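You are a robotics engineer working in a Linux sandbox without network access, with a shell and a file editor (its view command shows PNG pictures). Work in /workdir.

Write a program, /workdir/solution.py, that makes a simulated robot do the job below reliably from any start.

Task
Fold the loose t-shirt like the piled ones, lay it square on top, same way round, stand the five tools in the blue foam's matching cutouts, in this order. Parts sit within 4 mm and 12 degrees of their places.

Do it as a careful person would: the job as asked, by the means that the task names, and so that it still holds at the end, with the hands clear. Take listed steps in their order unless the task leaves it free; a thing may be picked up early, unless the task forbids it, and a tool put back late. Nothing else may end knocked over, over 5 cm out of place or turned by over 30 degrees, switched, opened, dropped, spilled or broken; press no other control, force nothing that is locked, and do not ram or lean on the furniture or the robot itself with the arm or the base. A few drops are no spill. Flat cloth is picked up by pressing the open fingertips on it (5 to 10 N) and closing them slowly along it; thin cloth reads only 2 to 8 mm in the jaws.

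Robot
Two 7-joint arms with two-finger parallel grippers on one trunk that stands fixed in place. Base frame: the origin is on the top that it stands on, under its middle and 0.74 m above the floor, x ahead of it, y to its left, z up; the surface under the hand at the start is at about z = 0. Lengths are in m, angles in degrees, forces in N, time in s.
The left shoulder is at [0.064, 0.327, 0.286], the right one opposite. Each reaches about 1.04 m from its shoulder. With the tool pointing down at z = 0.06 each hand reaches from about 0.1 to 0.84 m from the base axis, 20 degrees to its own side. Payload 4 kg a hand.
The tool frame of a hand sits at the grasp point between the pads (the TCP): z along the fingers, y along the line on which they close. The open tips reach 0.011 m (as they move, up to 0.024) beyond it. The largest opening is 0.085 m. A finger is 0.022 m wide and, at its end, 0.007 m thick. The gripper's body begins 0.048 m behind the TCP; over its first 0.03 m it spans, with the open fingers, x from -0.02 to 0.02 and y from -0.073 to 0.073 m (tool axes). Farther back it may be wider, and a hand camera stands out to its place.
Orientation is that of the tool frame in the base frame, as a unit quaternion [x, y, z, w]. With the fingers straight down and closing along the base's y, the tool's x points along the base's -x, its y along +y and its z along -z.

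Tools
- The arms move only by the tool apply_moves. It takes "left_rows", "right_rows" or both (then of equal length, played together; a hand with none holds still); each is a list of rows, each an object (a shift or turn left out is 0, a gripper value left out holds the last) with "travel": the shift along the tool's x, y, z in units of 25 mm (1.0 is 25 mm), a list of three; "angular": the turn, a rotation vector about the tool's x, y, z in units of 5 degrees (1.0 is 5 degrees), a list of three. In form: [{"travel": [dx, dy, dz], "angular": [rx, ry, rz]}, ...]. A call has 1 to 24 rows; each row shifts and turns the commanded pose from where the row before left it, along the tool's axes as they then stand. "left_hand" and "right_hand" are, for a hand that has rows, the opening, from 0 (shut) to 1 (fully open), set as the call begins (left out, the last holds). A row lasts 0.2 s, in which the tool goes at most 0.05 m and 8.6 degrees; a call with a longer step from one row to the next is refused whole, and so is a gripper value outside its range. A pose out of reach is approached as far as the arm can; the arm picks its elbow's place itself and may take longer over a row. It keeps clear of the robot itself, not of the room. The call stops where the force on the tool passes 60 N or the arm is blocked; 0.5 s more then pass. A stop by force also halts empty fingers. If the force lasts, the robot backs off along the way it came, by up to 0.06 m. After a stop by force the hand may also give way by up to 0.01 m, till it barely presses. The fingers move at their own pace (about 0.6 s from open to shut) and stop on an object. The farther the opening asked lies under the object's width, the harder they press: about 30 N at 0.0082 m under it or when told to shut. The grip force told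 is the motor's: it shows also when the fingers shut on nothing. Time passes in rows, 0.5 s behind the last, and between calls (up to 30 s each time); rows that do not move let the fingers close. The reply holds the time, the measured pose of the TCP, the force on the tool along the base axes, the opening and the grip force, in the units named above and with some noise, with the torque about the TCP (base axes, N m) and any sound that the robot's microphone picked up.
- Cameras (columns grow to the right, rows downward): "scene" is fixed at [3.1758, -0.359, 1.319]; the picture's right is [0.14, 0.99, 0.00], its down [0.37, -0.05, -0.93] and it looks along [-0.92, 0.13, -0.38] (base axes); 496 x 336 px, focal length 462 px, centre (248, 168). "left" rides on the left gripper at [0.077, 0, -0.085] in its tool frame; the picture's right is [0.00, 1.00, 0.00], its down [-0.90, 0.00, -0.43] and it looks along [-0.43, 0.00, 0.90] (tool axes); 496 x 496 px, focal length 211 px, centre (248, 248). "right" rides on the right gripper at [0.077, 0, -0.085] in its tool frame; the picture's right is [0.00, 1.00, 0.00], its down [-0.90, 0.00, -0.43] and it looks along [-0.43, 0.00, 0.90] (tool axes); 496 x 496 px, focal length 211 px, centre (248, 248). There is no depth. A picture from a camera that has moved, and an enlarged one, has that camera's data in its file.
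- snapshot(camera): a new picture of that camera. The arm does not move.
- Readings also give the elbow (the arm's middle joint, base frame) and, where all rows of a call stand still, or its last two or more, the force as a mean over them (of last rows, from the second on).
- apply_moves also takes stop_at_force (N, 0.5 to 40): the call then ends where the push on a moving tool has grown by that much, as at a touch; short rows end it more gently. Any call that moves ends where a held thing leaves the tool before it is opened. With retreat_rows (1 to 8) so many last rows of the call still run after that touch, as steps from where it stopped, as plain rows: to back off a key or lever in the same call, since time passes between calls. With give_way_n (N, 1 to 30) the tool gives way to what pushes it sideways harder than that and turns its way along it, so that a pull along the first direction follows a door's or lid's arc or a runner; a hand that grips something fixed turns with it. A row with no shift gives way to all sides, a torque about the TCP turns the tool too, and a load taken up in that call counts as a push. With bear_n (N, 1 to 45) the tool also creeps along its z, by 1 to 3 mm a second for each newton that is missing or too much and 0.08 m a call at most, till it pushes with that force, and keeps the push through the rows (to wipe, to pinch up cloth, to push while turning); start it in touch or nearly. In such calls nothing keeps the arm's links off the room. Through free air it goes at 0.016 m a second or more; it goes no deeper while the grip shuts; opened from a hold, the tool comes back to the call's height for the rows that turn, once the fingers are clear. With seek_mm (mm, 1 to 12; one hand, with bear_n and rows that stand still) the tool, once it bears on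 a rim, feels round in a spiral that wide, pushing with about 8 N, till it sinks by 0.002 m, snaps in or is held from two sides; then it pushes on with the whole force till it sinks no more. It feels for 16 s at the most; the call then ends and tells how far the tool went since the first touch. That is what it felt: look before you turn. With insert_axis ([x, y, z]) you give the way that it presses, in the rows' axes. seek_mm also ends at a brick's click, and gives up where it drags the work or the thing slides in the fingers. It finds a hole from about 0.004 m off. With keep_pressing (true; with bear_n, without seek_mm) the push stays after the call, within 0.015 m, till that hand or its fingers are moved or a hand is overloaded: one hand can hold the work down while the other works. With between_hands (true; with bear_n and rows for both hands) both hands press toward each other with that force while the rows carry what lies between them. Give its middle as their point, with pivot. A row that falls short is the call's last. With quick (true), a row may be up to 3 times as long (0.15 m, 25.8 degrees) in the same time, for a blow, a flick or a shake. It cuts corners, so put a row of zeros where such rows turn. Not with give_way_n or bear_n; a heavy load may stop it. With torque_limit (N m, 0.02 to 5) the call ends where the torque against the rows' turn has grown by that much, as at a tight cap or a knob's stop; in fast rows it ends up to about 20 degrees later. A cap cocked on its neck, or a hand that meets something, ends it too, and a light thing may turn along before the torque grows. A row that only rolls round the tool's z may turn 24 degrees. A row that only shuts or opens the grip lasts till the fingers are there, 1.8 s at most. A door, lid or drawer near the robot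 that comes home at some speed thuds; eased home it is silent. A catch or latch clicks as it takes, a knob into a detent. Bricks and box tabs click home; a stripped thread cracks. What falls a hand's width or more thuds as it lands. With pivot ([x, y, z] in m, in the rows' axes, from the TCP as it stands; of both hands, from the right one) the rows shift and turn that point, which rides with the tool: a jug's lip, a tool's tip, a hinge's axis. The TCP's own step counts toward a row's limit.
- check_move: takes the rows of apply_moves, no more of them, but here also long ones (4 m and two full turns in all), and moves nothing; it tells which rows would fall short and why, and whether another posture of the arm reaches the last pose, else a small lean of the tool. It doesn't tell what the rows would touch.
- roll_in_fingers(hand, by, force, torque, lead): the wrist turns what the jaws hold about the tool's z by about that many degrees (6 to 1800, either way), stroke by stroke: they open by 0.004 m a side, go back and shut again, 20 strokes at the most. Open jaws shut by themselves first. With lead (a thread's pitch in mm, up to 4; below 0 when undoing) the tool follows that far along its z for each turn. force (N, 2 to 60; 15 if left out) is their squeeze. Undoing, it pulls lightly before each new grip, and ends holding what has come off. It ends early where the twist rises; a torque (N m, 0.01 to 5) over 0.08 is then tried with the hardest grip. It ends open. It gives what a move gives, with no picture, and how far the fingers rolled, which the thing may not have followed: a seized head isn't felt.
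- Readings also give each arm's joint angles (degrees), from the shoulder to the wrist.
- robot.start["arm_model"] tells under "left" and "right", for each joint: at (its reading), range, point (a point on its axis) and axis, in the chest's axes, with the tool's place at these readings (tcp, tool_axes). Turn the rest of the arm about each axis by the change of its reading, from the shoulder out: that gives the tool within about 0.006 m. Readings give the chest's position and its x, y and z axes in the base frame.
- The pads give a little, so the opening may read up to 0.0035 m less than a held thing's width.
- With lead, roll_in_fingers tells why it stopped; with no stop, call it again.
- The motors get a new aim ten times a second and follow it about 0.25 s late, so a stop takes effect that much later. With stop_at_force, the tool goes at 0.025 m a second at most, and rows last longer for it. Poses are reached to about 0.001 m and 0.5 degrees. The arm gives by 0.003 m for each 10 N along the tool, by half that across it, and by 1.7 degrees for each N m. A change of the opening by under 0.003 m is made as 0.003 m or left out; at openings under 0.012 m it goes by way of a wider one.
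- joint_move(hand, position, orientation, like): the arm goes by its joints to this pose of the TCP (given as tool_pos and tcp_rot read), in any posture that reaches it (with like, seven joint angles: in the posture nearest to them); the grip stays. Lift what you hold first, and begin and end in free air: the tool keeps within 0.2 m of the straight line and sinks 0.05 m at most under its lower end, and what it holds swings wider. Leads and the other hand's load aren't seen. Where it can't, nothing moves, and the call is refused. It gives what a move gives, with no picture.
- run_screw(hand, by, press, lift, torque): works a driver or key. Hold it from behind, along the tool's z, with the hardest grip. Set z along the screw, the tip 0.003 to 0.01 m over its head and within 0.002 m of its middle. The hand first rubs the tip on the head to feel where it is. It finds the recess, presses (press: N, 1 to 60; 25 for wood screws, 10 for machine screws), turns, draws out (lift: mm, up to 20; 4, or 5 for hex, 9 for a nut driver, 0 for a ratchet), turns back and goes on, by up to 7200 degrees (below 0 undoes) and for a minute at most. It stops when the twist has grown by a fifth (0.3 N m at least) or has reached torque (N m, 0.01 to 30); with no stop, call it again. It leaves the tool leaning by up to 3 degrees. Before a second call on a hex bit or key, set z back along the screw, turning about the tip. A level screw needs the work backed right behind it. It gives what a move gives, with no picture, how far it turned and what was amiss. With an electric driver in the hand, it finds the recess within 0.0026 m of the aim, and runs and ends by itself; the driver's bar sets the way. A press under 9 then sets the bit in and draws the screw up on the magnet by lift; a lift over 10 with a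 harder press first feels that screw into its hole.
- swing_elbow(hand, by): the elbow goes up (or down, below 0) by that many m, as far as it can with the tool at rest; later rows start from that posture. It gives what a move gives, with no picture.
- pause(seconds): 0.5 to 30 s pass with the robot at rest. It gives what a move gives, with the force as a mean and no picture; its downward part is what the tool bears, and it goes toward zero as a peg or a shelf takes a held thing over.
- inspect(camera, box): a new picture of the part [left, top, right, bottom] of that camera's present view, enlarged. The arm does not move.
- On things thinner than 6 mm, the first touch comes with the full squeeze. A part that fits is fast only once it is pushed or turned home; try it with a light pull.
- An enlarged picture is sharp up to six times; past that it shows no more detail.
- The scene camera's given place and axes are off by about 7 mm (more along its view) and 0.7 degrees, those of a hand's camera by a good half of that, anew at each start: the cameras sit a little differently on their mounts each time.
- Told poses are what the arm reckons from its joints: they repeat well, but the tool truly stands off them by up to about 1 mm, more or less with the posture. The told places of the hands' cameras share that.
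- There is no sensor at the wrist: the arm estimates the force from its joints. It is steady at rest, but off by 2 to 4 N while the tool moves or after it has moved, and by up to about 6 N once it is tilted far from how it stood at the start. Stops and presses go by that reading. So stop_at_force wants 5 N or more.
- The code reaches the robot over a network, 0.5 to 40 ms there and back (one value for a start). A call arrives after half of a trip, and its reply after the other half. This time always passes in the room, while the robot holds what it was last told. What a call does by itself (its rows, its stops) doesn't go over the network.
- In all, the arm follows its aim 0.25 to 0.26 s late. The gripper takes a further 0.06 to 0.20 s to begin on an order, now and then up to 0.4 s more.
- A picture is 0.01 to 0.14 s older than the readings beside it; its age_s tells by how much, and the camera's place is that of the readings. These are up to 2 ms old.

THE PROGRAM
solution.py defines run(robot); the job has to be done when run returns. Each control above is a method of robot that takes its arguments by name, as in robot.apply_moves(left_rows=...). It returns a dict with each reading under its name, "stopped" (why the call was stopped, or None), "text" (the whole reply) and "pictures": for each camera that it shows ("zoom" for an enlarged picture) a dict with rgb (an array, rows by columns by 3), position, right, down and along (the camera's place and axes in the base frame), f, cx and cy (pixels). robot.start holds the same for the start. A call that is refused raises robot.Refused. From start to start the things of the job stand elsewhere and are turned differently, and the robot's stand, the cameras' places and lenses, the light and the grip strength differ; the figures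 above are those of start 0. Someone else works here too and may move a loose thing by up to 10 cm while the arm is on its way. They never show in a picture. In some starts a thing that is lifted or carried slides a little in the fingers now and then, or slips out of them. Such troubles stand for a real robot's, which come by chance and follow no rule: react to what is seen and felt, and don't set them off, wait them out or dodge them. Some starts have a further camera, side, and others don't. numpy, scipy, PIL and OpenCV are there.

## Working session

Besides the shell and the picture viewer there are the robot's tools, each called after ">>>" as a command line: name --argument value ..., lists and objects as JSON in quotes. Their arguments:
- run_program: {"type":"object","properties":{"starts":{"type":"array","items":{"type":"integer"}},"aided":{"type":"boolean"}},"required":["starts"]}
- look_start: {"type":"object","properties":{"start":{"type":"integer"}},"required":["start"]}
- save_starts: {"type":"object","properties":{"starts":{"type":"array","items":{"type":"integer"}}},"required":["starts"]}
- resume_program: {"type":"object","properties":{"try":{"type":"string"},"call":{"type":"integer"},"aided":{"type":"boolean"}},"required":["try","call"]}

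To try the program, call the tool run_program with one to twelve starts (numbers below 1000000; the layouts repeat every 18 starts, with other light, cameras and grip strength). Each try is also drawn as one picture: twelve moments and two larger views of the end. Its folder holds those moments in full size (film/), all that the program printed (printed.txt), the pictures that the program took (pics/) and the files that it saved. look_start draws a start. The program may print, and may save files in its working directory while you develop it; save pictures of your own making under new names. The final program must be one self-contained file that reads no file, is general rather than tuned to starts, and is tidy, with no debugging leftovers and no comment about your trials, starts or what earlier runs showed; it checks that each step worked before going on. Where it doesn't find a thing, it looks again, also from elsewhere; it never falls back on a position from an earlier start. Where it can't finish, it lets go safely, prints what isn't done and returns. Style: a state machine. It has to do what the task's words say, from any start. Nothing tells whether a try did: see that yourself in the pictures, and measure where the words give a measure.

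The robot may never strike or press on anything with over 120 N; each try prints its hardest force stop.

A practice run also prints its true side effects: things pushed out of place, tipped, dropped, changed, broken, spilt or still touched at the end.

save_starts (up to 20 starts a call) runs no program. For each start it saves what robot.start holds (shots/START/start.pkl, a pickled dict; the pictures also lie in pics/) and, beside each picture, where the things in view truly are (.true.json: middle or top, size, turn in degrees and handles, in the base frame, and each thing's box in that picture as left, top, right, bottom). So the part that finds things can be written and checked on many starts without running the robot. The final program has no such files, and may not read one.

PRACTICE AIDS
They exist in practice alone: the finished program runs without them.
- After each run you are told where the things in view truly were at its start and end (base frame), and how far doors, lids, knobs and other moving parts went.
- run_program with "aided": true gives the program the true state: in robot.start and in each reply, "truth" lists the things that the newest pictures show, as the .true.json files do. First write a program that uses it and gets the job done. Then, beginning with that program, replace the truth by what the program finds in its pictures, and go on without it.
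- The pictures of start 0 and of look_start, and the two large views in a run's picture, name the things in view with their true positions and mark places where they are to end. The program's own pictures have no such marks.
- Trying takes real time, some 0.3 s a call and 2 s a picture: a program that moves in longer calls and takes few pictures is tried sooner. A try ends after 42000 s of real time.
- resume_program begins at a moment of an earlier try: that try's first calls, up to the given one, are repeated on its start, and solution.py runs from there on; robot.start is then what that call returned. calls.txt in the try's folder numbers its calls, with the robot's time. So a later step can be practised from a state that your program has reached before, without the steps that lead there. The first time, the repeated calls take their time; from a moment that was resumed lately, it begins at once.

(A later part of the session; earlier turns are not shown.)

>>> run_program --starts '[0,1,3,4,7,13,14,43,9,187]' --aided true

```text
start 0: the program ran to its end; ended at 153 s after 71 calls; force stops 0; side effects: ck shirt is still touched; picture: runs/013_start0/film.png
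truly, at the start (base frame, m): crew t-shirt middle [0.321, 0.264, 0.014], its own corners (two of the hem, then the upper outer ends) [[0.545, 0.089, 0.002], [0.534, 0.462, 0.002], [0.201, 0.527, 0.009], [0.228, 0.046, 0.002]], the middle of its top edge [0.18, 0.267, 0.002], 43% lying open; earplug jar middle [0.512, -0.211, 0.029], turned -73.0 degrees; pocket tape middle [0.372, -0.279, 0.017], turned -153.0 degrees; pocket level middle [0.533, 0.0, 0.017], turned -116.0 degrees; lockout padlock middle [0.523, 0.572, 0.038], turned -47.0 degrees; penlight middle [0.568, 0.453, 0.036], turned -56.0 degrees; tool foam middle [0.31, -0.105, 0.011], turned 90.0 degrees
truly, at the end (base frame, m): crew t-shirt middle [0.261, 0.22, 0.283], its own corners (two of the hem, then the upper outer ends) [[0.394, 0.104, 0.002], [0.288, 0.261, 0.053], [0.224, 0.262, 0.515], [0.217, 0.196, 0.09]], the middle of its top edge [0.185, 0.282, 0.444], 9% lying open; earplug jar middle [0.328, -0.36, 0.029], turned -75.0 degrees; pocket tape middle [0.42, -0.36, 0.017], turned -180.0 degrees; pocket level middle [0.531, -0.36, 0.017], turned -180.0 degrees; penlight middle [-0.091, 0.606, 0.036], turned -55.0 degrees
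failed AssertionError('lost at hang2')

start 1: the program ran to its end; ended at 146 s after 69 calls; force stops 0; side effects: ck shirt is still touched; picture: runs/013_start1/film.png
truly, at the start (base frame, m): crew t-shirt middle [0.29, 0.254, 0.014], its own corners (two of the hem, then the upper outer ends) [[0.511, 0.074, 0.002], [0.508, 0.447, 0.002], [0.176, 0.519, 0.009], [0.19, 0.04, 0.002]], the middle of its top edge [0.15, 0.26, 0.002], 43% lying open; earplug jar middle [0.517, 0.015, 0.029], turned 106.0 degrees; pocket tape middle [0.437, -0.173, 0.017], turned -29.0 degrees; pocket level middle [0.53, -0.127, 0.017], turned 63.0 degrees; lockout padlock middle [0.52, 0.694, 0.038], turned 84.0 degrees; penlight middle [0.449, 0.565, 0.036], turned -87.0 degrees; tool foam middle [0.31, -0.105, 0.011], turned 90.0 degrees; folded crew t-shirt middle [0.184, 0.75, 0.029], turned 107.0 degrees; folded crew t-shirt middle [0.18, 0.757, 0.009], turned 105.0 degrees
truly, at the end (base frame, m): crew t-shirt middle [0.266, 0.174, 0.313], its own corners (two of the hem, then the upper outer ends) [[0.351, 0.069, 0.002], [0.252, 0.195, 0.016], [0.233, 0.202, 0.372], [0.208, 0.161, 0.224]], the middle of its top edge [0.229, 0.141, 0.583], 7% lying open; earplug jar middle [0.33, -0.361, 0.029], turned 106.0 degrees; pocket tape middle [0.42, -0.36, 0.017], turned 0.0 degrees; pocket level middle [0.531, -0.361, 0.017], turned 0.0 degrees; lockout padlock middle [-0.088, 0.527, 0.038], turned 0.0 degrees; penlight middle [-0.092, 0.603, 0.036], turned -87.0 degrees
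failed AssertionError('lost at hang2')

start 3: the program ran to its end; ended at 165 s after 75 calls; force stops 0; side effects: ck shirt is still touched; picture: runs/013_start3/film.png
truly, at the start (base frame, m): crew t-shirt middle [0.305, 0.265, 0.014], its own corners (two of the hem, then the upper outer ends) [[0.529, 0.09, 0.002], [0.519, 0.462, 0.002], [0.186, 0.528, 0.009], [0.21, 0.049, 0.002]], the middle of its top edge [0.165, 0.269, 0.002], 43% lying open; earplug jar middle [0.505, -0.003, 0.029], turned -124.0 degrees; pocket tape middle [0.441, -0.139, 0.017], turned -144.0 degrees; pocket level middle [0.491, -0.251, 0.017], turned -78.0 degrees; lockout padlock middle [0.526, 0.75, 0.038], turned 37.0 degrees; penlight middle [0.553, 0.56, 0.036], turned -159.0 degrees; tool foam middle [0.31, -0.105, 0.011], turned 90.0 degrees; folded crew t-shirt middle [0.252, 0.723, 0.029], turned 97.0 degrees; folded crew t-shirt middle [0.248, 0.724, 0.009], turned 94.0 degrees
truly, at the end (base frame, m): crew t-shirt middle [0.258, 0.207, 0.282], its own corners (two of the hem, then the upper outer ends) [[0.315, 0.177, 0.002], [0.27, 0.264, 0.038], [0.237, 0.22, 0.48], [0.169, 0.156, 0.112]], the middle of its top edge [0.18, 0.247, 0.465], 9% lying open; earplug jar middle [0.332, -0.361, 0.029], turned -124.0 degrees; pocket tape middle [0.418, -0.361, 0.017], turned 180.0 degrees; pocket level middle [0.529, -0.36, 0.017], turned 0.0 degrees; lockout padlock middle [-0.088, 0.529, 0.038], turned -1.0 degrees; penlight middle [-0.088, 0.603, 0.036], turned -161.0 degrees
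failed AssertionError('lost at hang2')

start 4: the program ran to its end; ended at 163 s after 78 calls; force stops 0; side effects: ck shirt is still touched; picture: runs/013_start4/film.png
truly, at the start (base frame, m): crew t-shirt middle [0.334, 0.236, 0.014], its own corners (two of the hem, then the upper outer ends) [[0.556, 0.059, 0.002], [0.55, 0.432, 0.002], [0.218, 0.501, 0.009], [0.237, 0.022, 0.002]], the middle of its top edge [0.194, 0.242, 0.002], 43% lying open; earplug jar middle [0.51, -0.178, 0.029], turned -92.0 degrees; pocket tape middle [0.521, 0.01, 0.017], turned 177.0 degrees; pocket level middle [0.471, -0.103, 0.017], turned 10.0 degrees; lockout padlock middle [0.549, 0.55, 0.038], turned -110.0 degrees; penlight middle [0.516, 0.757, 0.036], turned -87.0 degrees; tool foam middle [0.31, -0.105, 0.011], turned 90.0 degrees; folded crew t-shirt middle [0.25, 0.735, 0.029], turned 78.0 degrees; folded crew t-shirt middle [0.248, 0.741, 0.009], turned 75.0 degrees
truly, at the end (base frame, m): crew t-shirt middle [0.25, 0.239, 0.269], its own corners (two of the hem, then the upper outer ends) [[0.302, 0.206, 0.001], [0.323, 0.251, 0.044], [0.22, 0.274, 0.513], [0.162, 0.219, 0.086]], the middle of its top edge [0.191, 0.305, 0.435], 9% lying open; earplug jar middle [0.329, -0.36, 0.029], turned -90.0 degrees; pocket tape middle [0.422, -0.374, 0.017], turned 177.0 degrees; pocket level middle [0.529, -0.361, 0.017], turned 0.0 degrees; lockout padlock middle [-0.09, 0.531, 0.038], turned -180.0 degrees; penlight middle [-0.091, 0.603, 0.036], turned -86.0 degrees
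failed AssertionError('lost at hang2')

start 7: the program ran to its end; ended at 290 s after 128 calls; force stops 0; side effects: none; picture: runs/013_start7/film.png
truly, at the start (base frame, m): crew t-shirt middle [0.296, 0.257, 0.014], its own corners (two of the hem, then the upper outer ends) [[0.525, 0.089, 0.002], [0.504, 0.461, 0.002], [0.17, 0.517, 0.009], [0.207, 0.039, 0.002]], the middle of its top edge [0.155, 0.257, 0.002], 42% lying open; earplug jar middle [0.428, -0.117, 0.029], turned 90.0 degrees; pocket tape middle [0.445, -0.213, 0.017], turned 85.0 degrees; pocket level middle [0.538, -0.21, 0.017], turned 75.0 degrees; lockout padlock middle [0.491, 0.652, 0.038], turned -177.0 degrees; penlight middle [0.526, 0.58, 0.036], turned -131.0 degrees; tool foam middle [0.31, -0.105, 0.011], turned 90.0 degrees
truly, at the end (base frame, m): crew t-shirt middle [0.2, 0.754, 0.05], its own corners (two of the hem, then the upper outer ends) [[0.087, 0.826, 0.044], [0.082, 0.902, 0.041], [0.225, 0.78, 0.04], [0.172, 0.765, 0.059]], the middle of its top edge [0.03, 0.767, 0.044], 29% lying open; earplug jar middle [0.33, -0.36, 0.029], turned 91.0 degrees; pocket tape middle [0.42, -0.361, 0.017], turned 0.0 degrees; pocket level middle [0.53, -0.36, 0.017], turned 0.0 degrees; lockout padlock middle [-0.089, 0.526, 0.038], turned 180.0 degrees; penlight middle [-0.093, 0.604, 0.036], turned -133.0 degrees; folded crew t-shirt middle [0.177, 0.749, 0.029], turned 76.0 degrees; folded crew t-shirt middle [0.171, 0.755, 0.009], turned 74.0 degrees; tool foam middle [0.117, -0.104, 0.011], turned 90.0 degrees

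start 13: the program ran to its end; ended at 341 s after 142 calls; force stops 0; side effects: none; picture: runs/013_start13/film.png
truly, at the start (base frame, m): crew t-shirt middle [0.321, 0.264, 0.014], its own corners (two of the hem, then the upper outer ends) [[0.545, 0.089, 0.002], [0.534, 0.462, 0.002], [0.201, 0.527, 0.009], [0.228, 0.047, 0.002]], the middle of its top edge [0.18, 0.267, 0.002], 43% lying open; earplug jar middle [0.526, -0.016, 0.029], turned -36.0 degrees; pocket tape middle [0.434, -0.145, 0.017], turned -72.0 degrees; pocket level middle [0.463, -0.017, 0.017], turned 82.0 degrees; lockout padlock middle [0.478, 0.505, 0.038], turned 67.0 degrees; penlight middle [0.552, 0.534, 0.036], turned 32.0 degrees; tool foam middle [0.31, -0.105, 0.011], turned 90.0 degrees
truly, at the end (base frame, m): crew t-shirt middle [0.193, 0.716, 0.052], its own corners (two of the hem, then the upper outer ends) [[0.066, 0.632, 0.041], [0.025, 0.71, 0.041], [0.147, 0.631, 0.04], [0.247, 0.629, 0.061]], the middle of its top edge [0.019, 0.7, 0.046], 28% lying open; earplug jar middle [0.329, -0.36, 0.029], turned -19.0 degrees; pocket tape middle [0.426, -0.356, 0.017], turned -159.0 degrees; pocket level middle [0.532, -0.361, 0.017], turned 0.0 degrees; lockout padlock middle [-0.091, 0.529, 0.038], turned 0.0 degrees; penlight middle [-0.091, 0.604, 0.036], turned 36.0 degrees; folded crew t-shirt middle [0.194, 0.719, 0.029], turned 98.0 degrees; folded crew t-shirt middle [0.227, 0.731, 0.009], turned 83.0 degrees; tool foam middle [0.119, -0.103, 0.011], turned 90.0 degrees

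start 14: the program ran to its end; ended at 333 s after 141 calls; force stops 0; side effects: none; picture: runs/013_start14/film.png
truly, at the start (base frame, m): crew t-shirt middle [0.346, 0.255, 0.014], its own corners (two of the hem, then the upper outer ends) [[0.578, 0.09, 0.002], [0.552, 0.461, 0.002], [0.216, 0.513, 0.009], [0.261, 0.035, 0.002]], the middle of its top edge [0.206, 0.253, 0.002], 43% lying open; earplug jar middle [0.443, -0.061, 0.029], turned -67.0 degrees; pocket tape middle [0.507, -0.203, 0.017], turned 142.0 degrees; pocket level middle [0.33, -0.29, 0.017], turned 54.0 degrees; lockout padlock middle [0.547, 0.753, 0.038], turned -163.0 degrees; penlight middle [0.574, 0.635, 0.036], turned 110.0 degrees; tool foam middle [0.31, -0.105, 0.011], turned 90.0 degrees; folded crew t-shirt middle [0.275, 0.765, 0.029], turned 101.0 degrees; folded crew t-shirt middle [0.271, 0.765, 0.009], turned 98.0 degrees
truly, at the end (base frame, m): crew t-shirt middle [0.29, 0.775, 0.051], its own corners (two of the hem, then the upper outer ends) [[0.125, 0.7, 0.041], [0.139, 0.789, 0.041], [0.287, 0.747, 0.04], [0.235, 0.829, 0.049]], the middle of its top edge [0.13, 0.732, 0.047], 28% lying open; earplug jar middle [0.329, -0.36, 0.029], turned -68.0 degrees; pocket tape middle [0.42, -0.359, 0.017], turned 180.0 degrees; pocket level middle [0.53, -0.36, 0.017], turned 0.0 degrees; lockout padlock middle [-0.089, 0.526, 0.038], turned -180.0 degrees; penlight middle [-0.091, 0.604, 0.036], turned 108.0 degrees; folded crew t-shirt middle [0.27, 0.761, 0.029], turned 99.0 degrees; folded crew t-shirt middle [0.26, 0.753, 0.009], turned 98.0 degrees; tool foam middle [0.117, -0.105, 0.011], turned 90.0 degrees

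start 43: the program ran to its end; ended at 158 s after 73 calls; force stops 0; side effects: ck shirt is still touched; picture: runs/013_start43/film.png
truly, at the start (base frame, m): crew t-shirt middle [0.296, 0.257, 0.014], its own corners (two of the hem, then the upper outer ends) [[0.525, 0.089, 0.002], [0.504, 0.461, 0.002], [0.17, 0.517, 0.009], [0.207, 0.039, 0.002]], the middle of its top edge [0.155, 0.257, 0.002], 42% lying open; earplug jar middle [0.428, -0.117, 0.029], turned 90.0 degrees; pocket tape middle [0.445, -0.213, 0.017], turned 85.0 degrees; pocket level middle [0.538, -0.21, 0.017], turned 75.0 degrees; lockout padlock middle [0.491, 0.652, 0.038], turned -177.0 degrees; penlight middle [0.526, 0.58, 0.036], turned -131.0 degrees; tool foam middle [0.31, -0.105, 0.011], turned 90.0 degrees
truly, at the end (base frame, m): crew t-shirt middle [0.266, 0.189, 0.301], its own corners (two of the hem, then the upper outer ends) [[0.359, 0.091, 0.002], [0.251, 0.218, 0.003], [0.23, 0.184, 0.397], [0.221, 0.16, 0.2]], the middle of its top edge [0.21, 0.216, 0.556], 10% lying open; earplug jar middle [0.33, -0.36, 0.029], turned 89.0 degrees; pocket tape middle [0.416, -0.376, 0.017], turned -8.0 degrees; pocket level middle [0.53, -0.361, 0.017], turned 0.0 degrees; lockout padlock middle [-0.09, 0.532, 0.038], turned -180.0 degrees; penlight middle [-0.091, 0.604, 0.036], turned -132.0 degrees
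failed AssertionError('lost at hang2')

start 9: the program ran to its end; ended at 167 s after 77 calls; force stops 0; side effects: ck shirt is still touched; picture: runs/013_start9/film.png
truly, at the start (base frame, m): crew t-shirt middle [0.355, 0.238, 0.014], its own corners (two of the hem, then the upper outer ends) [[0.583, 0.068, 0.002], [0.564, 0.44, 0.002], [0.23, 0.498, 0.009], [0.264, 0.02, 0.002]], the middle of its top edge [0.214, 0.239, 0.002], 43% lying open; earplug jar middle [0.466, -0.135, 0.029], turned -81.0 degrees; pocket tape middle [0.436, 0.02, 0.017], turned 53.0 degrees; pocket level middle [0.556, -0.048, 0.017], turned 32.0 degrees; lockout padlock middle [0.437, 0.489, 0.038], turned -10.0 degrees; penlight middle [0.566, 0.612, 0.036], turned -45.0 degrees; tool foam middle [0.31, -0.105, 0.011], turned 90.0 degrees
truly, at the end (base frame, m): crew t-shirt middle [0.266, 0.168, 0.312], its own corners (two of the hem, then the upper outer ends) [[0.357, 0.063, 0.002], [0.256, 0.177, 0.014], [0.21, 0.2, 0.374], [0.188, 0.182, 0.221]], the middle of its top edge [0.221, 0.137, 0.578], 8% lying open; earplug jar middle [0.328, -0.36, 0.029], turned -81.0 degrees; pocket tape middle [0.419, -0.36, 0.017], turned 0.0 degrees; pocket level middle [0.529, -0.36, 0.017], turned 0.0 degrees; lockout padlock middle [-0.09, 0.528, 0.038], turned -1.0 degrees; penlight middle [-0.094, 0.606, 0.036], turned -45.0 degrees
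failed AssertionError('lost at hang2')

start 187: the program ran to its end; ended at 161 s after 77 calls; force stops 0; side effects: ck shirt is still touched; picture: runs/013_start187/film.png
truly, at the start (base frame, m): crew t-shirt middle [0.296, 0.257, 0.014], its own corners (two of the hem, then the upper outer ends) [[0.525, 0.089, 0.002], [0.504, 0.461, 0.002], [0.17, 0.517, 0.009], [0.207, 0.039, 0.002]], the middle of its top edge [0.155, 0.257, 0.002], 42% lying open; earplug jar middle [0.428, -0.117, 0.029], turned 90.0 degrees; pocket tape middle [0.445, -0.213, 0.017], turned 85.0 degrees; pocket level middle [0.538, -0.21, 0.017], turned 75.0 degrees; lockout padlock middle [0.491, 0.652, 0.038], turned -177.0 degrees; penlight middle [0.526, 0.58, 0.036], turned -131.0 degrees; tool foam middle [0.31, -0.105, 0.011], turned 90.0 degrees
truly, at the end (base frame, m): crew t-shirt middle [0.251, 0.24, 0.282], its own corners (two of the hem, then the upper outer ends) [[0.315, 0.214, 0.001], [0.283, 0.297, 0.058], [0.225, 0.254, 0.519], [0.203, 0.182, 0.09]], the middle of its top edge [0.18, 0.277, 0.441], 7% lying open; earplug jar middle [0.329, -0.361, 0.029], turned 89.0 degrees; pocket tape middle [0.42, -0.36, 0.017], turned -180.0 degrees; pocket level middle [0.53, -0.36, 0.017], turned 0.0 degrees; lockout padlock middle [-0.09, 0.529, 0.038], turned 179.0 degrees; penlight middle [-0.091, 0.606, 0.036], turned -131.0 degrees
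failed AssertionError('lost at hang2')
```

```bash
cd /workdir; for s in 0 1 3 4 43 9 187 7 13 14; do echo == $s; grep -v SHIRT runs/013_start$s/log.txt | grep -E "VAR|collar|shut|hang|bear|laid" | sed -E 's/ q\[[^]]*\]//g; s/real=[0-9]+//' | cut -c1-170 | head -24; done | head -150
```

```text
== 0
VAR (0.055, 0.195, 0, 0, 0.015, 'B', 0)
[53] bear t=98.2  | l [0.517 0.451 0.   ] g42.0 F[-2.6 -0.3  7.4] gf1.1 | r [0.532 0.103 0.001] g42.3 F[-3.7  0.3  5.7] gf1.6
[54] shut t=103.8  | l [0.519 0.45  0.002] g3.2 F[-0.2 -1.2  7.1] gf29.5 | r [0.533 0.104 0.004] g6.4 F[-0.9  1.4  6.9] gf5.1
[55] shut open t=105.6  | l [0.519 0.449 0.002] g3.2 F[-0.2 -1.2  7.2] gf30.0 | r [0.533 0.104 0.005] g12.0 F[-0.9  0.8 -0.2] gf0.1
[56] shut again t=107.1  | l [0.519 0.45  0.002] g3.2 F[-0.3 -1.2  7.2] gf29.3 | r [0.533 0.104 0.005] g4.8 F[-1.   2.1  0.6] gf29.6
[57] hang t=112.3  | l [0.275 0.222 0.7  ] g2.7 F[ 0.5 -1.4 -2.5] gf30.1 | r [ 0.278 -0.201  0.647] g4.8 F[-2.6  1.3 -0.1] gf29.5
[60] laid t=118.8  | l [0.539 0.223 0.051] g2.7 F[ 0.1 -2.5 -0.4] gf29.9 | r [ 0.539 -0.204  0.05 ] g4.8 F[-2.4  3.  -1.7] gf29.5
collar [ 0.2602  0.0335 -1.5167] 0.0038083435335156952
collar [ 0.2748 -0.1031 17.9167] 0.0046903062517195645
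[69] bear t=146.6  | l [0.339 0.227 0.   ] g42.3 F[-1.3 -0.3  8.3] gf1.4 | r [ 0.405 -0.266  0.001] g42.3 F[-0.5  0.6  2.1] gf0.2
[70] shut t=148.5  | l [0.34  0.226 0.002] g3.2 F[-0.2 -2.7  7.5] gf29.7 | r [ 0.406 -0.265  0.002] g0.0 F[-1.4  2.9  7.1] gf22.9
[71] hang2 t=152.9  | l [0.231 0.23  0.633] g3.2 F[ 1.4 -0.2 -3.3] gf29.8 | r [ 0.232 -0.264  0.634] g0.0 F[-1.1 -1.3 -1. ] gf23.1
    run_way(b,[both(M+X*.02,U(90+th),w,.15,c)]+line(yc,w,[(.31,.40),(.23,.635)],c),step=.048,hold=2,tag='lift2'); held(b,'hang2'); watch(b,'h2',(.3,0,.35),.7)
AssertionError: lost at hang2
== 1
VAR (0.055, 0.195, 25, 0, 0.015, 'C', 15)
[53] bear t=97.9  | l [0.491 0.435 0.   ] g42.3 F[-1.5 -0.5  7.6] gf1.7 | r [0.499 0.088 0.001] g43.2 F[-0.5 -0.9  6.2] gf1.0
[54] shut t=99.5  | l [0.493 0.434 0.003] g3.2 F[ 0.7 -1.4  7.5] gf21.4 | r [0.501 0.089 0.004] g4.8 F[-0.3  1.6  9.3] gf20.7
[55] hang t=104.5  | l [0.279 0.224 0.703] g3.2 F[ 0.1 -0.8 -1.1] gf21.6 | r [ 0.277 -0.203  0.647] g4.8 F[-1.9  1.8 -2.2] gf20.6
[58] laid t=111.0  | l [0.539 0.224 0.05 ] g3.2 F[ 0.5 -1.4 -0.3] gf22.1 | r [ 0.54  -0.205  0.05 ] g4.8 F[ 0.4  1.3 -0.4] gf20.5
collar [ 0.2818 -0.1209 18.0121] 0.0041260764359888746
collar [ 0.2843 -0.121  17.8795] 0.004205871594916757
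[67] bear t=138.5  | l [0.291 0.087 0.   ] g42.8 F[-1.1  1.   7.1] gf0.3 | r [ 0.415 -0.284 -0.   ] g42.3 F[-2.3 -0.5  6.7] gf0.5
[68] shut t=141.6  | l [0.292 0.085 0.002] g3.7 F[ 0.7 -0.7  7.1] gf21.7 | r [ 0.417 -0.283  0.001] g0.0 F[0.9 2.  6.8] gf17.0
[69] hang2 t=146.2  | l [0.231 0.177 0.634] g3.7 F[-1.4  1.5 -1.8] gf21.5 | r [ 0.23  -0.209  0.632] g0.0 F[-1.9  1.3 -2. ] gf16.6
    run_way(b,[both(M+X*.02,U(90+th),w,.15,c)]+line(yc,w,[(.31,.40),(.23,.635)],c),step=.048,hold=2,tag='lift2'); held(b,'hang2'); watch(b,'h2',(.3,0,.35),.7)
AssertionError: lost at hang2
== 3
VAR (0.04, 0.185, 0, 0, 0.005, 'A', 0)
[53] bear t=100.3  | l [0.502 0.45  0.001] g42.5 F[ 1.8 -0.6  4.2] gf0.7 | r [0.518 0.105 0.002] g42.5 F[-2.5 -0.5  5.9] gf0.9
[54] shut first t=101.6  | l [0.503 0.449 0.004] g12.8 F[ 2.2 -1.4  6.9] gf1.1 | r [0.519 0.107 0.004] g11.2 F[-0.3  1.7  6.9] gf2.0
[55] shut t=107.2  | l [0.503 0.45  0.003] g3.5 F[ 1.3 -0.6  6.8] gf9.4 | r [0.519 0.106 0.004] g4.8 F[-0.1  0.2  6.9] gf34.9
[56] shut open t=108.5  | l [0.503 0.45  0.004] g12.3 F[1.4 0.7 2.8] gf0.1 | r [0.519 0.106 0.004] g4.8 F[-0.1  0.2  6.9] gf34.9
[57] shut again t=109.8  | l [0.503 0.449 0.004] g2.9 F[0.6 0.  0.8] gf35.3 | r [0.519 0.106 0.004] g4.8 F[-0.2  0.2  7. ] gf34.7
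[58] hang t=115.0  | l [0.277 0.22  0.7  ] g2.9 F[ 0.3 -2.2 -0.6] gf33.9 | r [ 0.276 -0.202  0.662] g4.4 F[ 0.9 -0.8  0.3] gf34.9
[61] laid t=121.7  | l [0.54  0.224 0.051] g2.9 F[ 1.8 -1.5  1.2] gf34.6 | r [ 0.539 -0.204  0.05 ] g4.4 F[ 0.5  1.2 -0.7] gf35.0
collar [ 0.2692 -0.0086  1.9301] 0.004587002502251348
collar [ 0.3058 -0.1407 21.4801] 0.0037821110457876158
[70] bear t=150.0  | l [0.333 0.178 0.002] g42.5 F[ 1.3 -1.   1.6] gf0.2 | r [ 0.44  -0.286 -0.   ] g42.5 F[-2.3 -0.7  7.5] gf1.7
[71] shut first t=151.7  | l [0.335 0.177 0.003] g11.2 F[ 3.4 -0.3  6.6] gf1.7 | r [ 0.441 -0.285  0.002] g13.6 F[0.8 1.3 7.1] gf0.3
[72] shut t=157.2  | l [0.334 0.178 0.003] g4.4 F[2.1 0.9 6.8] gf11.6 | r [ 0.441 -0.286  0.002] g0.0 F[0.5 1.1 6.8] gf27.3
[73] shut open t=158.6  | l [0.334 0.177 0.004] g12.3 F[ 0.7 -0.4  3.4] gf0.1 | r [ 0.441 -0.286  0.002] g0.0 F[0.5 1.1 6.7] gf27.6
[74] shut again t=160.1  | l [0.334 0.177 0.004] g3.5 F[ 0.8 -0.9  1.4] gf35.1 | r [ 0.441 -0.286  0.002] g0.0 F[0.5 1.1 6.8] gf27.7
[75] hang2 t=164.7  | l [0.234 0.219 0.633] g3.5 F[ 1.1  0.3 -1. ] gf34.5 | r [ 0.229 -0.254  0.632] g0.0 F[ 1.2 -1.4  1.9] gf27.8
    run_way(b,[both(M+X*.02,U(90+th),w,.15,c)]+line(yc,w,[(.31,.40),(.23,.635)],c),step=.048,hold=2,tag='lift2'); held(b,'hang2'); watch(b,'h2',(.3,0,.35),.7)
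AssertionError: lost at hang2
== 4
VAR (0.055, 0.205, 0, 0.015, 0.015, 'D', 15)
[60] bear t=105.0  | l [0.533 0.42  0.   ] g42.0 F[-0.9 -0.7  7.5] gf0.8 | r [0.545 0.072 0.002] g42.8 F[-1.8  0.3  6.5] gf0.9
[61] shut t=106.9  | l [0.534 0.419 0.002] g3.2 F[ 0.7 -2.   8.1] gf33.9 | r [0.546 0.075 0.004] g4.4 F[0.7 1.6 7.1] gf35.6
[62] hang t=112.0  | l [0.275 0.225 0.701] g3.2 F[ 1.6 -4.7 -2.3] gf33.5 | r [ 0.276 -0.2    0.649] g4.4 F[-0.1  0.9 -1.4] gf35.8
[65] laid t=119.3  | l [0.54  0.224 0.05 ] g3.2 F[ 0.2 -2.4  1.1] gf33.1 | r [ 0.54  -0.204  0.05 ] g4.4 F[-0.1  1.2 -0.3] gf35.6
collar [0.2694 0.0054 1.8686] 0.004419606887343068
collar [ 0.3063 -0.1372 19.7418] 0.003692816440294414
[74] bear t=150.0  | l [0.34  0.213 0.   ] g42.8 F[-0.9 -0.6  7.2] gf0.7 | r [ 0.449 -0.303 -0.002] g42.4 F[-2.5 -1.3  8.9] gf1.0
[75] shut t=155.6  | l [0.341 0.212 0.003] g4.4 F[ 0.2 -1.1  6.5] gf3.8 | r [ 0.449 -0.303 -0.   ] g0.0 F[-0.2 -0.1  7.1] gf28.8
[76] shut open t=156.7  | l [0.34  0.213 0.003] g12.3 F[ 0.3 -0.2  5.6] gf0.1 | r [ 0.449 -0.303 -0.   ] g0.0 F[-0.1 -0.2  7.1] gf28.8
[77] shut again t=158.0  | l [0.34  0.213 0.003] g2.0 F[ 1.  -0.9  3.4] gf36.3 | r [ 0.449 -0.303 -0.   ] g0.0 F[-0.2 -0.2  7.4] gf29.1
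[78] hang2 t=162.7  | l [0.232 0.247 0.634] g2.0 F[ 2.7 -2.9 -2.8] gf36.3 | r [ 0.232 -0.278  0.633] g0.0 F[ 0.8 -0.7  0.6] gf29.1
    run_way(b,[both(M+X*.02,U(90+th),w,.15,c)]+line(yc,w,[(.31,.40),(.23,.635)],c),step=.048,hold=2,tag='lift2'); held(b,'hang2'); watch(b,'h2',(.3,0,.35),.7)
AssertionError: lost at hang2
== 43
VAR (0.055, 0.215, 0, 0, 0.015, 'D', 15)
[53] bear t=98.7  | l [0.486 0.448 0.   ] g42.4 F[-0.7 -0.5  5.7] gf0.7 | r [0.512 0.101 0.002] g42.4 F[-2.3  2.   6. ] gf0.6
[54] shut t=100.1  | l [0.488 0.447 0.002] g2.7 F[ 0.8 -1.7  8. ] gf43.7 | r [0.513 0.102 0.004] g4.4 F[-0.5  4.   8.3] gf44.6
[55] hang t=105.2  | l [0.275 0.225 0.702] g2.7 F[-0.1 -2.5  0.5] gf43.6 | r [ 0.277 -0.2    0.65 ] g4.4 F[-0.7  4.2  1.8] gf43.9
[58] laid t=112.5  | l [0.54  0.225 0.051] g2.7 F[ 0.3 -1.4 -0.6] gf43.9 | r [ 0.54  -0.205  0.05 ] g4.4 F[-0.8  2.9  1.1] gf44.4
collar [ 0.2836 -0.1163 18.1797] 0.003652228710109072
collar [ 0.2885 -0.1256 18.2742] 0.0035511462950985873
[67] bear t=139.4  | l [0.294 0.113 0.   ] g42.4 F[0.2 1.3 7.8] gf1.7 | r [ 0.432 -0.304 -0.001] g41.6 F[0.5 2.  0.8] gf0.0
[68] shut t=144.9  | l [0.295 0.112 0.002] g4.0 F[2.3 0.5 7. ] gf11.5 | r [ 0.432 -0.305 -0.   ] g0.0 F[-1.2  1.7  6. ] gf35.4
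[69] shut open t=145.9  | l [0.294 0.113 0.002] g12.0 F[1.2 2.1 8.2] gf0.2 | r [ 0.432 -0.305 -0.   ] g0.0 F[-1.2  1.7  5.6] gf35.4
[70] shut again t=151.4  | l [0.294 0.113 0.002] g4.0 F[2.5 2.  5.3] gf8.8 | r [ 0.432 -0.305 -0.   ] g0.0 F[-1.3  1.6  5.9] gf35.1
[71] shut open t=152.3  | l [0.294 0.113 0.003] g12.0 F[0.3 2.8 6.2] gf0.1 | r [ 0.432 -0.305 -0.   ] g0.0 F[-1.2  1.6  5.9] gf35.4
[72] shut again t=153.4  | l [0.294 0.113 0.003] g2.7 F[0.8 1.4 3.9] gf43.8 | r [ 0.432 -0.305 -0.   ] g0.0 F[-1.2  1.8  5.9] gf35.0
[73] hang2 t=158.0  | l [0.228 0.203 0.634] g2.7 F[-0.7  1.4  0.4] gf44.2 | r [ 0.23  -0.236  0.633] g0.0 F[0.1 2.5 1.7] gf35.9
    run_way(b,[both(M+X*.02,U(90+th),w,.15,c)]+line(yc,w,[(.31,.40),(.23,.635)],c),step=.048,hold=2,tag='lift2'); held(b,'hang2'); watch(b,'h2',(.3,0,.35),.7)
AssertionError: lost at hang2
== 9
VAR (0.07, 0.195, 0, 0.015, 0.005, 'A', 15)
[53] bear t=98.1  | l [0.548 0.427 0.   ] g42.5 F[-2.2  1.1  7.3] gf1.3 | r [0.572 0.081 0.002] g42.0 F[-0.7  0.9  7.3] gf1.5
[54] shut first t=99.2  | l [0.549 0.426 0.002] g12.7 F[-0.3 -0.7  9. ] gf1.3 | r [0.572 0.083 0.004] g13.5 F[0.  2.8 7.2] gf1.4
[55] shut t=104.7  | l [0.548 0.426 0.002] g4.7 F[-1.3 -0.5  7. ] gf3.5 | r [0.572 0.082 0.004] g4.7 F[-0.4  1.   7.1] gf35.3
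[56] shut open t=106.1  | l [0.548 0.426 0.003] g12.5 F[-1.   1.8  3.3] gf0.1 | r [0.572 0.082 0.004] g4.7 F[-0.5  0.8  7.2] gf35.4
[57] shut again t=111.6  | l [0.549 0.426 0.003] g4.5 F[-0.2  0.5  3. ] gf4.9 | r [0.572 0.082 0.004] g4.7 F[-0.6  0.9  7.1] gf36.4
[58] shut open t=112.5  | l [0.549 0.426 0.003] g12.5 F[-0.6  0.9  2.3] gf0.1 | r [0.572 0.082 0.004] g4.7 F[-0.5  1.1  7.1] gf36.1
[59] shut again t=113.4  | l [0.549 0.425 0.002] g3.2 F[0.  0.  2.5] gf35.6 | r [0.572 0.082 0.004] g4.7 F[-0.5  1.1  7.2] gf35.7
[60] hang t=118.4  | l [0.28  0.22  0.703] g3.2 F[-1.7 -1.7 -1. ] gf35.8 | r [ 0.274 -0.197  0.634] g4.7 F[-1.2  1.8 -0.5] gf36.0
[63] laid t=124.9  | l [0.541 0.224 0.05 ] g3.2 F[-1.5 -2.4 -1.9] gf35.9 | r [ 0.541 -0.205  0.049] g4.7 F[ 1.5  3.7 -0.1] gf35.9
collar [ 0.2847 -0.1045 15.5021] 0.0038022509547401763
collar [ 0.2747 -0.1107 15.8254] 0.0038508197584587985
[72] bear t=152.9  | l [0.304 0.103 0.   ] g42.0 F[-2.1  2.2  7.4] gf0.4 | r [ 0.399 -0.279 -0.001] g42.0 F[-0.8 -0.6  6. ] gf0.8
[73] shut first t=154.4  | l [0.305 0.102 0.003] g13.5 F[-0.2  0.6  7.1] gf1.2 | r [ 0.4   -0.277  0.   ] g13.2 F[-0.6  1.9  7.8] gf0.3
[74] shut t=159.9  | l [0.305 0.103 0.002] g4.7 F[-0.4  0.9  7.1] gf7.1 | r [ 0.4   -0.279  0.   ] g0.0 F[-0.1 -1.5  6.7] gf26.8
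[75] shut open t=161.8  | l [0.305 0.102 0.003] g12.7 F[0.  1.3 0.3] gf0.1 | r [ 0.4   -0.279  0.   ] g0.0 F[ 0.2 -1.6  6.9] gf27.4
[76] shut again t=162.7  | l [0.305 0.102 0.003] g3.5 F[0.4 0.8 1.2] gf35.6 | r [ 0.4   -0.279  0.   ] g0.0 F[-0.2 -1.6  6.9] gf27.2
[77] hang2 t=167.1  | l [0.228 0.179 0.632] g3.2 F[ 0.3  1.8 -1. ] gf35.5 | r [ 0.23  -0.21   0.632] g0.0 F[-0.9  0.8 -1. ] gf26.9
    run_way(b,[both(M+X*.02,U(90+th),w,.15,c)]+line(yc,w,[(.31,.40),(.23,.635)],c),step=.048,hold=2,tag='lift2'); held(b,'hang2'); watch(b,'h2',(.3,0,.35),.7)
AssertionError: lost at hang2
== 187
VAR (0.055, 0.2, 0, 0, 0.015, 'C', 0)
[60] bear t=108.5  | l [ 0.487  0.448 -0.   ] g43.2 F[-2.2 -0.1  7.3] gf1.9 | r [0.513 0.1   0.003] g42.5 F[-0.8 -1.1  4.8] gf1.1
[61] shut t=109.6  | l [0.488 0.447 0.002] g3.2 F[ 0.5 -1.3  7.5] gf21.9 | r [0.513 0.102 0.004] g4.7 F[ 0.7 -0.6  6.4] gf21.6
[62] hang t=114.9  | l [0.275 0.221 0.699] g3.2 F[-0.3  0.  -2.7] gf21.9 | r [ 0.277 -0.203  0.648] g4.7 F[-0.6  1.4  0.1] gf22.2
[65] laid t=121.5  | l [0.541 0.225 0.05 ] g3.2 F[ 1.  -2.  -1.1] gf22.0 | r [ 0.539 -0.205  0.05 ] g4.7 F[1.6 1.2 1.7] gf21.9
collar [ 0.2629  0.0188 -0.2348] 0.003960629396132583
collar [ 0.2888 -0.1296 18.3958] 0.004138106465956154
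[74] bear t=149.9  | l [0.339 0.218 0.   ] g43.2 F[-0.6  1.2  9.1] gf1.6 | r [ 0.424 -0.296 -0.001] g42.1 F[0.5 0.4 1.1] gf0.0
[75] shut t=155.5  | l [0.34  0.218 0.002] g7.2 F[-0.6 -0.8  6.5] gf3.5 | r [ 0.424 -0.296  0.   ] g0.0 F[-1.2  0.3  7.1] gf17.2
[76] shut eased t=156.7  | l [0.34  0.219 0.003] g3.6 F[-0.8  0.5  2.1] gf22.2 | r [ 0.424 -0.296  0.   ] g0.0 F[-1.2  0.2  7.2] gf17.8
[77] hang2 t=161.1  | l [0.227 0.246 0.634] g3.6 F[-0.3  0.3 -4.1] gf22.1 | r [ 0.229 -0.274  0.633] g0.0 F[-0.7 -0.1  1.2] gf17.7
    run_way(b,[both(M+X*.02,U(90+th),w,.15,c)]+line(yc,w,[(.31,.40),(.23,.635)],c),step=.048,hold=2,tag='lift2'); held(b,'hang2'); watch(b,'h2',(.3,0,.35),.7)
AssertionError: lost at hang2
== 7
VAR (0.07, 0.195, 25, 0.015, 0.025, 'B', 0)
[53] bear t=98.6  | l [0.486 0.448 0.001] g42.2 F[-1.   0.6  5.5] gf0.3 | r [0.514 0.101 0.002] g42.9 F[-1.9 -0.8  6.4] gf0.8
[54] shut t=100.3  | l [0.488 0.447 0.002] g3.3 F[-0.6 -1.   6.9] gf28.3 | r [0.514 0.102 0.004] g4.3 F[-1.4  1.4  7.3] gf29.1
[55] hang t=105.6  | l [0.277 0.221 0.701] g2.6 F[-1.3  0.5  1.5] gf28.8 | r [ 0.277 -0.202  0.633] g4.3 F[-0.4  4.   1.3] gf28.7
[58] laid t=113.0  | l [0.54  0.226 0.049] g2.6 F[-0.4 -1.8  2.4] gf28.6 | r [ 0.539 -0.204  0.049] g4.3 F[-1.4  0.8  2.1] gf28.7
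collar [ 0.2773 -0.1053 16.7802] 0.004373671340249273
collar [ 0.2563  0.0304 -1.5252] 0.0036866896686239595
[67] bear t=138.7  | l [0.292 0.102 0.   ] g41.9 F[-2.   1.2  7.8] gf0.8 | r [ 0.325 -0.166  0.001] g42.2 F[-1.2  0.6  1.5] gf0.6
[68] shut t=144.2  | l [0.293 0.101 0.002] g5.9 F[-0.9 -1.8  6.8] gf4.2 | r [ 0.326 -0.165  0.002] g3.6 F[-1.9  1.5  6.8] gf28.6
[69] shut open t=146.1  | l [0.293 0.101 0.004] g12.9 F[-1.2  0.3  0.8] gf0.2 | r [ 0.326 -0.165  0.002] g3.6 F[-0.9  0.8  6.9] gf28.6
[70] shut again t=147.0  | l [0.294 0.1   0.004] g3.6 F[-1.2 -0.9  0.8] gf28.8 | r [ 0.326 -0.165  0.002] g3.6 F[-0.9  0.8  6.9] gf28.8
[71] hang2 t=151.2  | l [0.234 0.117 0.631] g3.6 F[-0.5 -1.   0. ] gf28.9 | r [ 0.231 -0.15   0.633] g3.3 F[-0.8  2.5  1.3] gf28.9
[106] bear t=241.6  | l [ 0.29  -0.069 -0.001] g60.7 F[-1.7  2.4  8.4] gf1.9 | r [ 0.559 -0.067 -0.001] g60.7 F[-2.3 -0.7  9.3] gf1.5
[107] shut t=247.1  | l [ 0.291 -0.071  0.005] g6.3 F[-1.4  0.1  9.9] gf21.5 | r [ 0.56  -0.067  0.004] g6.9 F[-1.3 -1.  11.3] gf5.9
[108] shut open t=249.0  | l [ 0.291 -0.071  0.005] g6.3 F[-1.3  0.3 10. ] gf20.8 | r [ 0.56  -0.067  0.006] g12.5 F[-1.4  0.1  2.1] gf0.0
[109] shut again t=250.3  | l [ 0.291 -0.071  0.005] g6.3 F[-1.4  0.3 10. ] gf21.3 | r [ 0.56  -0.067  0.006] g5.3 F[-1.6  0.2  1.5] gf28.6
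[113] hang3 t=257.6  | l [0.299 0.577 0.59 ] g5.9 F[ 0.1 -0.2  0.3] gf19.2 | r [0.324 0.306 0.59 ] g5.0 F[-0.5  0.9  1.1] gf29.1
== 13
VAR (0.055, 0.185, 0, 0, 0.025, 'C', 15)
[53] bear t=103.7  | l [0.516 0.45  0.001] g42.2 F[-0.4  0.9  2.8] gf0.7 | r [0.534 0.099 0.002] g42.2 F[ 1.6 -0.7  6.2] gf0.9
[54] shut t=104.8  | l [0.517 0.45  0.002] g2.9 F[-0.3  0.4  5.7] gf41.2 | r [0.535 0.101 0.004] g3.8 F[0.7 1.7 7.7] gf41.7
[55] hang t=110.0  | l [0.277 0.225 0.703] g2.9 F[ 1.2 -1.6 -2.8] gf41.9 | r [ 0.278 -0.202  0.648] g3.8 F[ 0.   2.9 -2. ] gf41.6
[58] laid t=117.1  | l [0.539 0.225 0.05 ] g2.9 F[-0.5 -2.8  1.7] gf41.6 | r [ 0.54  -0.204  0.05 ] g3.8 F[ 1.3  2.  -0.2] gf42.3
collar [ 0.2593  0.0264 -0.1719] 0.0033171989696082417
collar [ 0.2634  0.0225 -0.0573] 0.0033541966595782525
[67] bear t=145.4  | l [0.331 0.212 0.   ] g42.9 F[-1.8 -0.4  7.1] gf0.3 | r [ 0.334 -0.162  0.001] g42.2 F[-0.2  0.4  6.1] gf0.2
[68] shut t=150.9  | l [0.332 0.212 0.002] g3.8 F[-0.4 -1.7  6.6] gf6.0 | r [ 0.335 -0.161  0.002] g4.8 F[1.2 1.  7.3] gf8.0
[69] shut eased t=151.6  | l [0.331 0.212 0.003] g3.8 F[ 0.7 -1.4  1.6] gf5.4 | r [ 0.334 -0.162  0.003] g4.5 F[0.7 2.4 1.1] gf7.9
[70] shut open t=152.5  | l [0.331 0.212 0.003] g13.1 F[ 0.3 -0.7  1.5] gf0.3 | r [ 0.334 -0.162  0.003] g12.5 F[0.6 1.5 0.7] gf0.2
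[71] shut again t=158.0  | l [0.331 0.212 0.003] g3.8 F[ 0.5 -1.6  1.1] gf7.1 | r [ 0.334 -0.162  0.004] g4.5 F[0.8 2.1 0.6] gf5.7
[72] shut open t=158.9  | l [0.331 0.212 0.003] g12.8 F[ 0.3 -0.6  1.5] gf0.7 | r [ 0.334 -0.162  0.003] g12.5 F[0.7 1.5 1.4] gf0.4
[73] shut again t=164.4  | l [0.331 0.212 0.003] g3.5 F[ 0.5 -1.6  1. ] gf9.9 | r [ 0.334 -0.162  0.003] g4.5 F[1.  2.  0.9] gf5.7
[74] shut open t=165.3  | l [0.331 0.212 0.003] g12.8 F[ 0.3 -0.2  1.3] gf0.5 | r [ 0.334 -0.162  0.004] g12.5 F[0.7 1.5 0.9] gf0.3
[75] shut again t=170.8  | l [0.331 0.212 0.003] g2.9 F[ 0.4 -1.1  0.8] gf42.0 | r [ 0.333 -0.162  0.003] g3.8 F[1.3 1.6 0.6] gf14.2
[76] hang2 t=174.9  | l [0.231 0.169 0.634] g2.9 F[ 0.1 -1.2 -1.1] gf42.0 | r [ 0.231 -0.2    0.636] g3.8 F[ 1.2  0.8 -0.7] gf13.8
```

```bash
cd /workdir; python3 dev/td.py a 5 0.002 0.1,0.7,-0.42,0.42 0.0 runs/013_start0/s1 runs/013_start1/s1 runs/013_start3/s1 runs/013_start4/s1 runs/013_start43/s1 runs/013_start9/s1 runs/013_start187/s1 runs/013_start7/s1 runs/013_start13/s1 runs/013_start14/s1; cat dev/td.py
```

```text
import sys,cv2,numpy as np,os
sys.path.insert(0,'/workdir/dev')
from vis import *
# usage: td.py out ncols res x0,x1,y0,y1 z files(prefix; l and r merged when no extension)
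out,n,res=sys.argv[1],int(sys.argv[2]),float(sys.argv[3]); x0,x1,y0,y1=map(float,sys.argv[4].split(',')); z=float(sys.argv[5]); ims=[]
for f in sys.argv[6:]:
    if f.endswith('.pkl'):
        if not os.path.exists(f): continue
        im=rect(L(f),x0,x1,y0,y1,res,z)
    else:
        if not os.path.exists(f+'l.pkl'): continue
        a,b=L(f+'l.pkl'),L(f+'r.pkl'); im=rect(a,x0,x1,y0,y1,res,z); im2=rect(b,x0,x1,y0,y1,res,z)
        k=int((y1-(a['position'][1]+b['position'][1])/2)/res); im[:,k:]=im2[:,k:]
    ims.append(lab(im,f.replace('runs/','').replace('.pkl','').replace('_start','_')))
W('/workdir/v/'+out+'.png',tile(ims,n))
```

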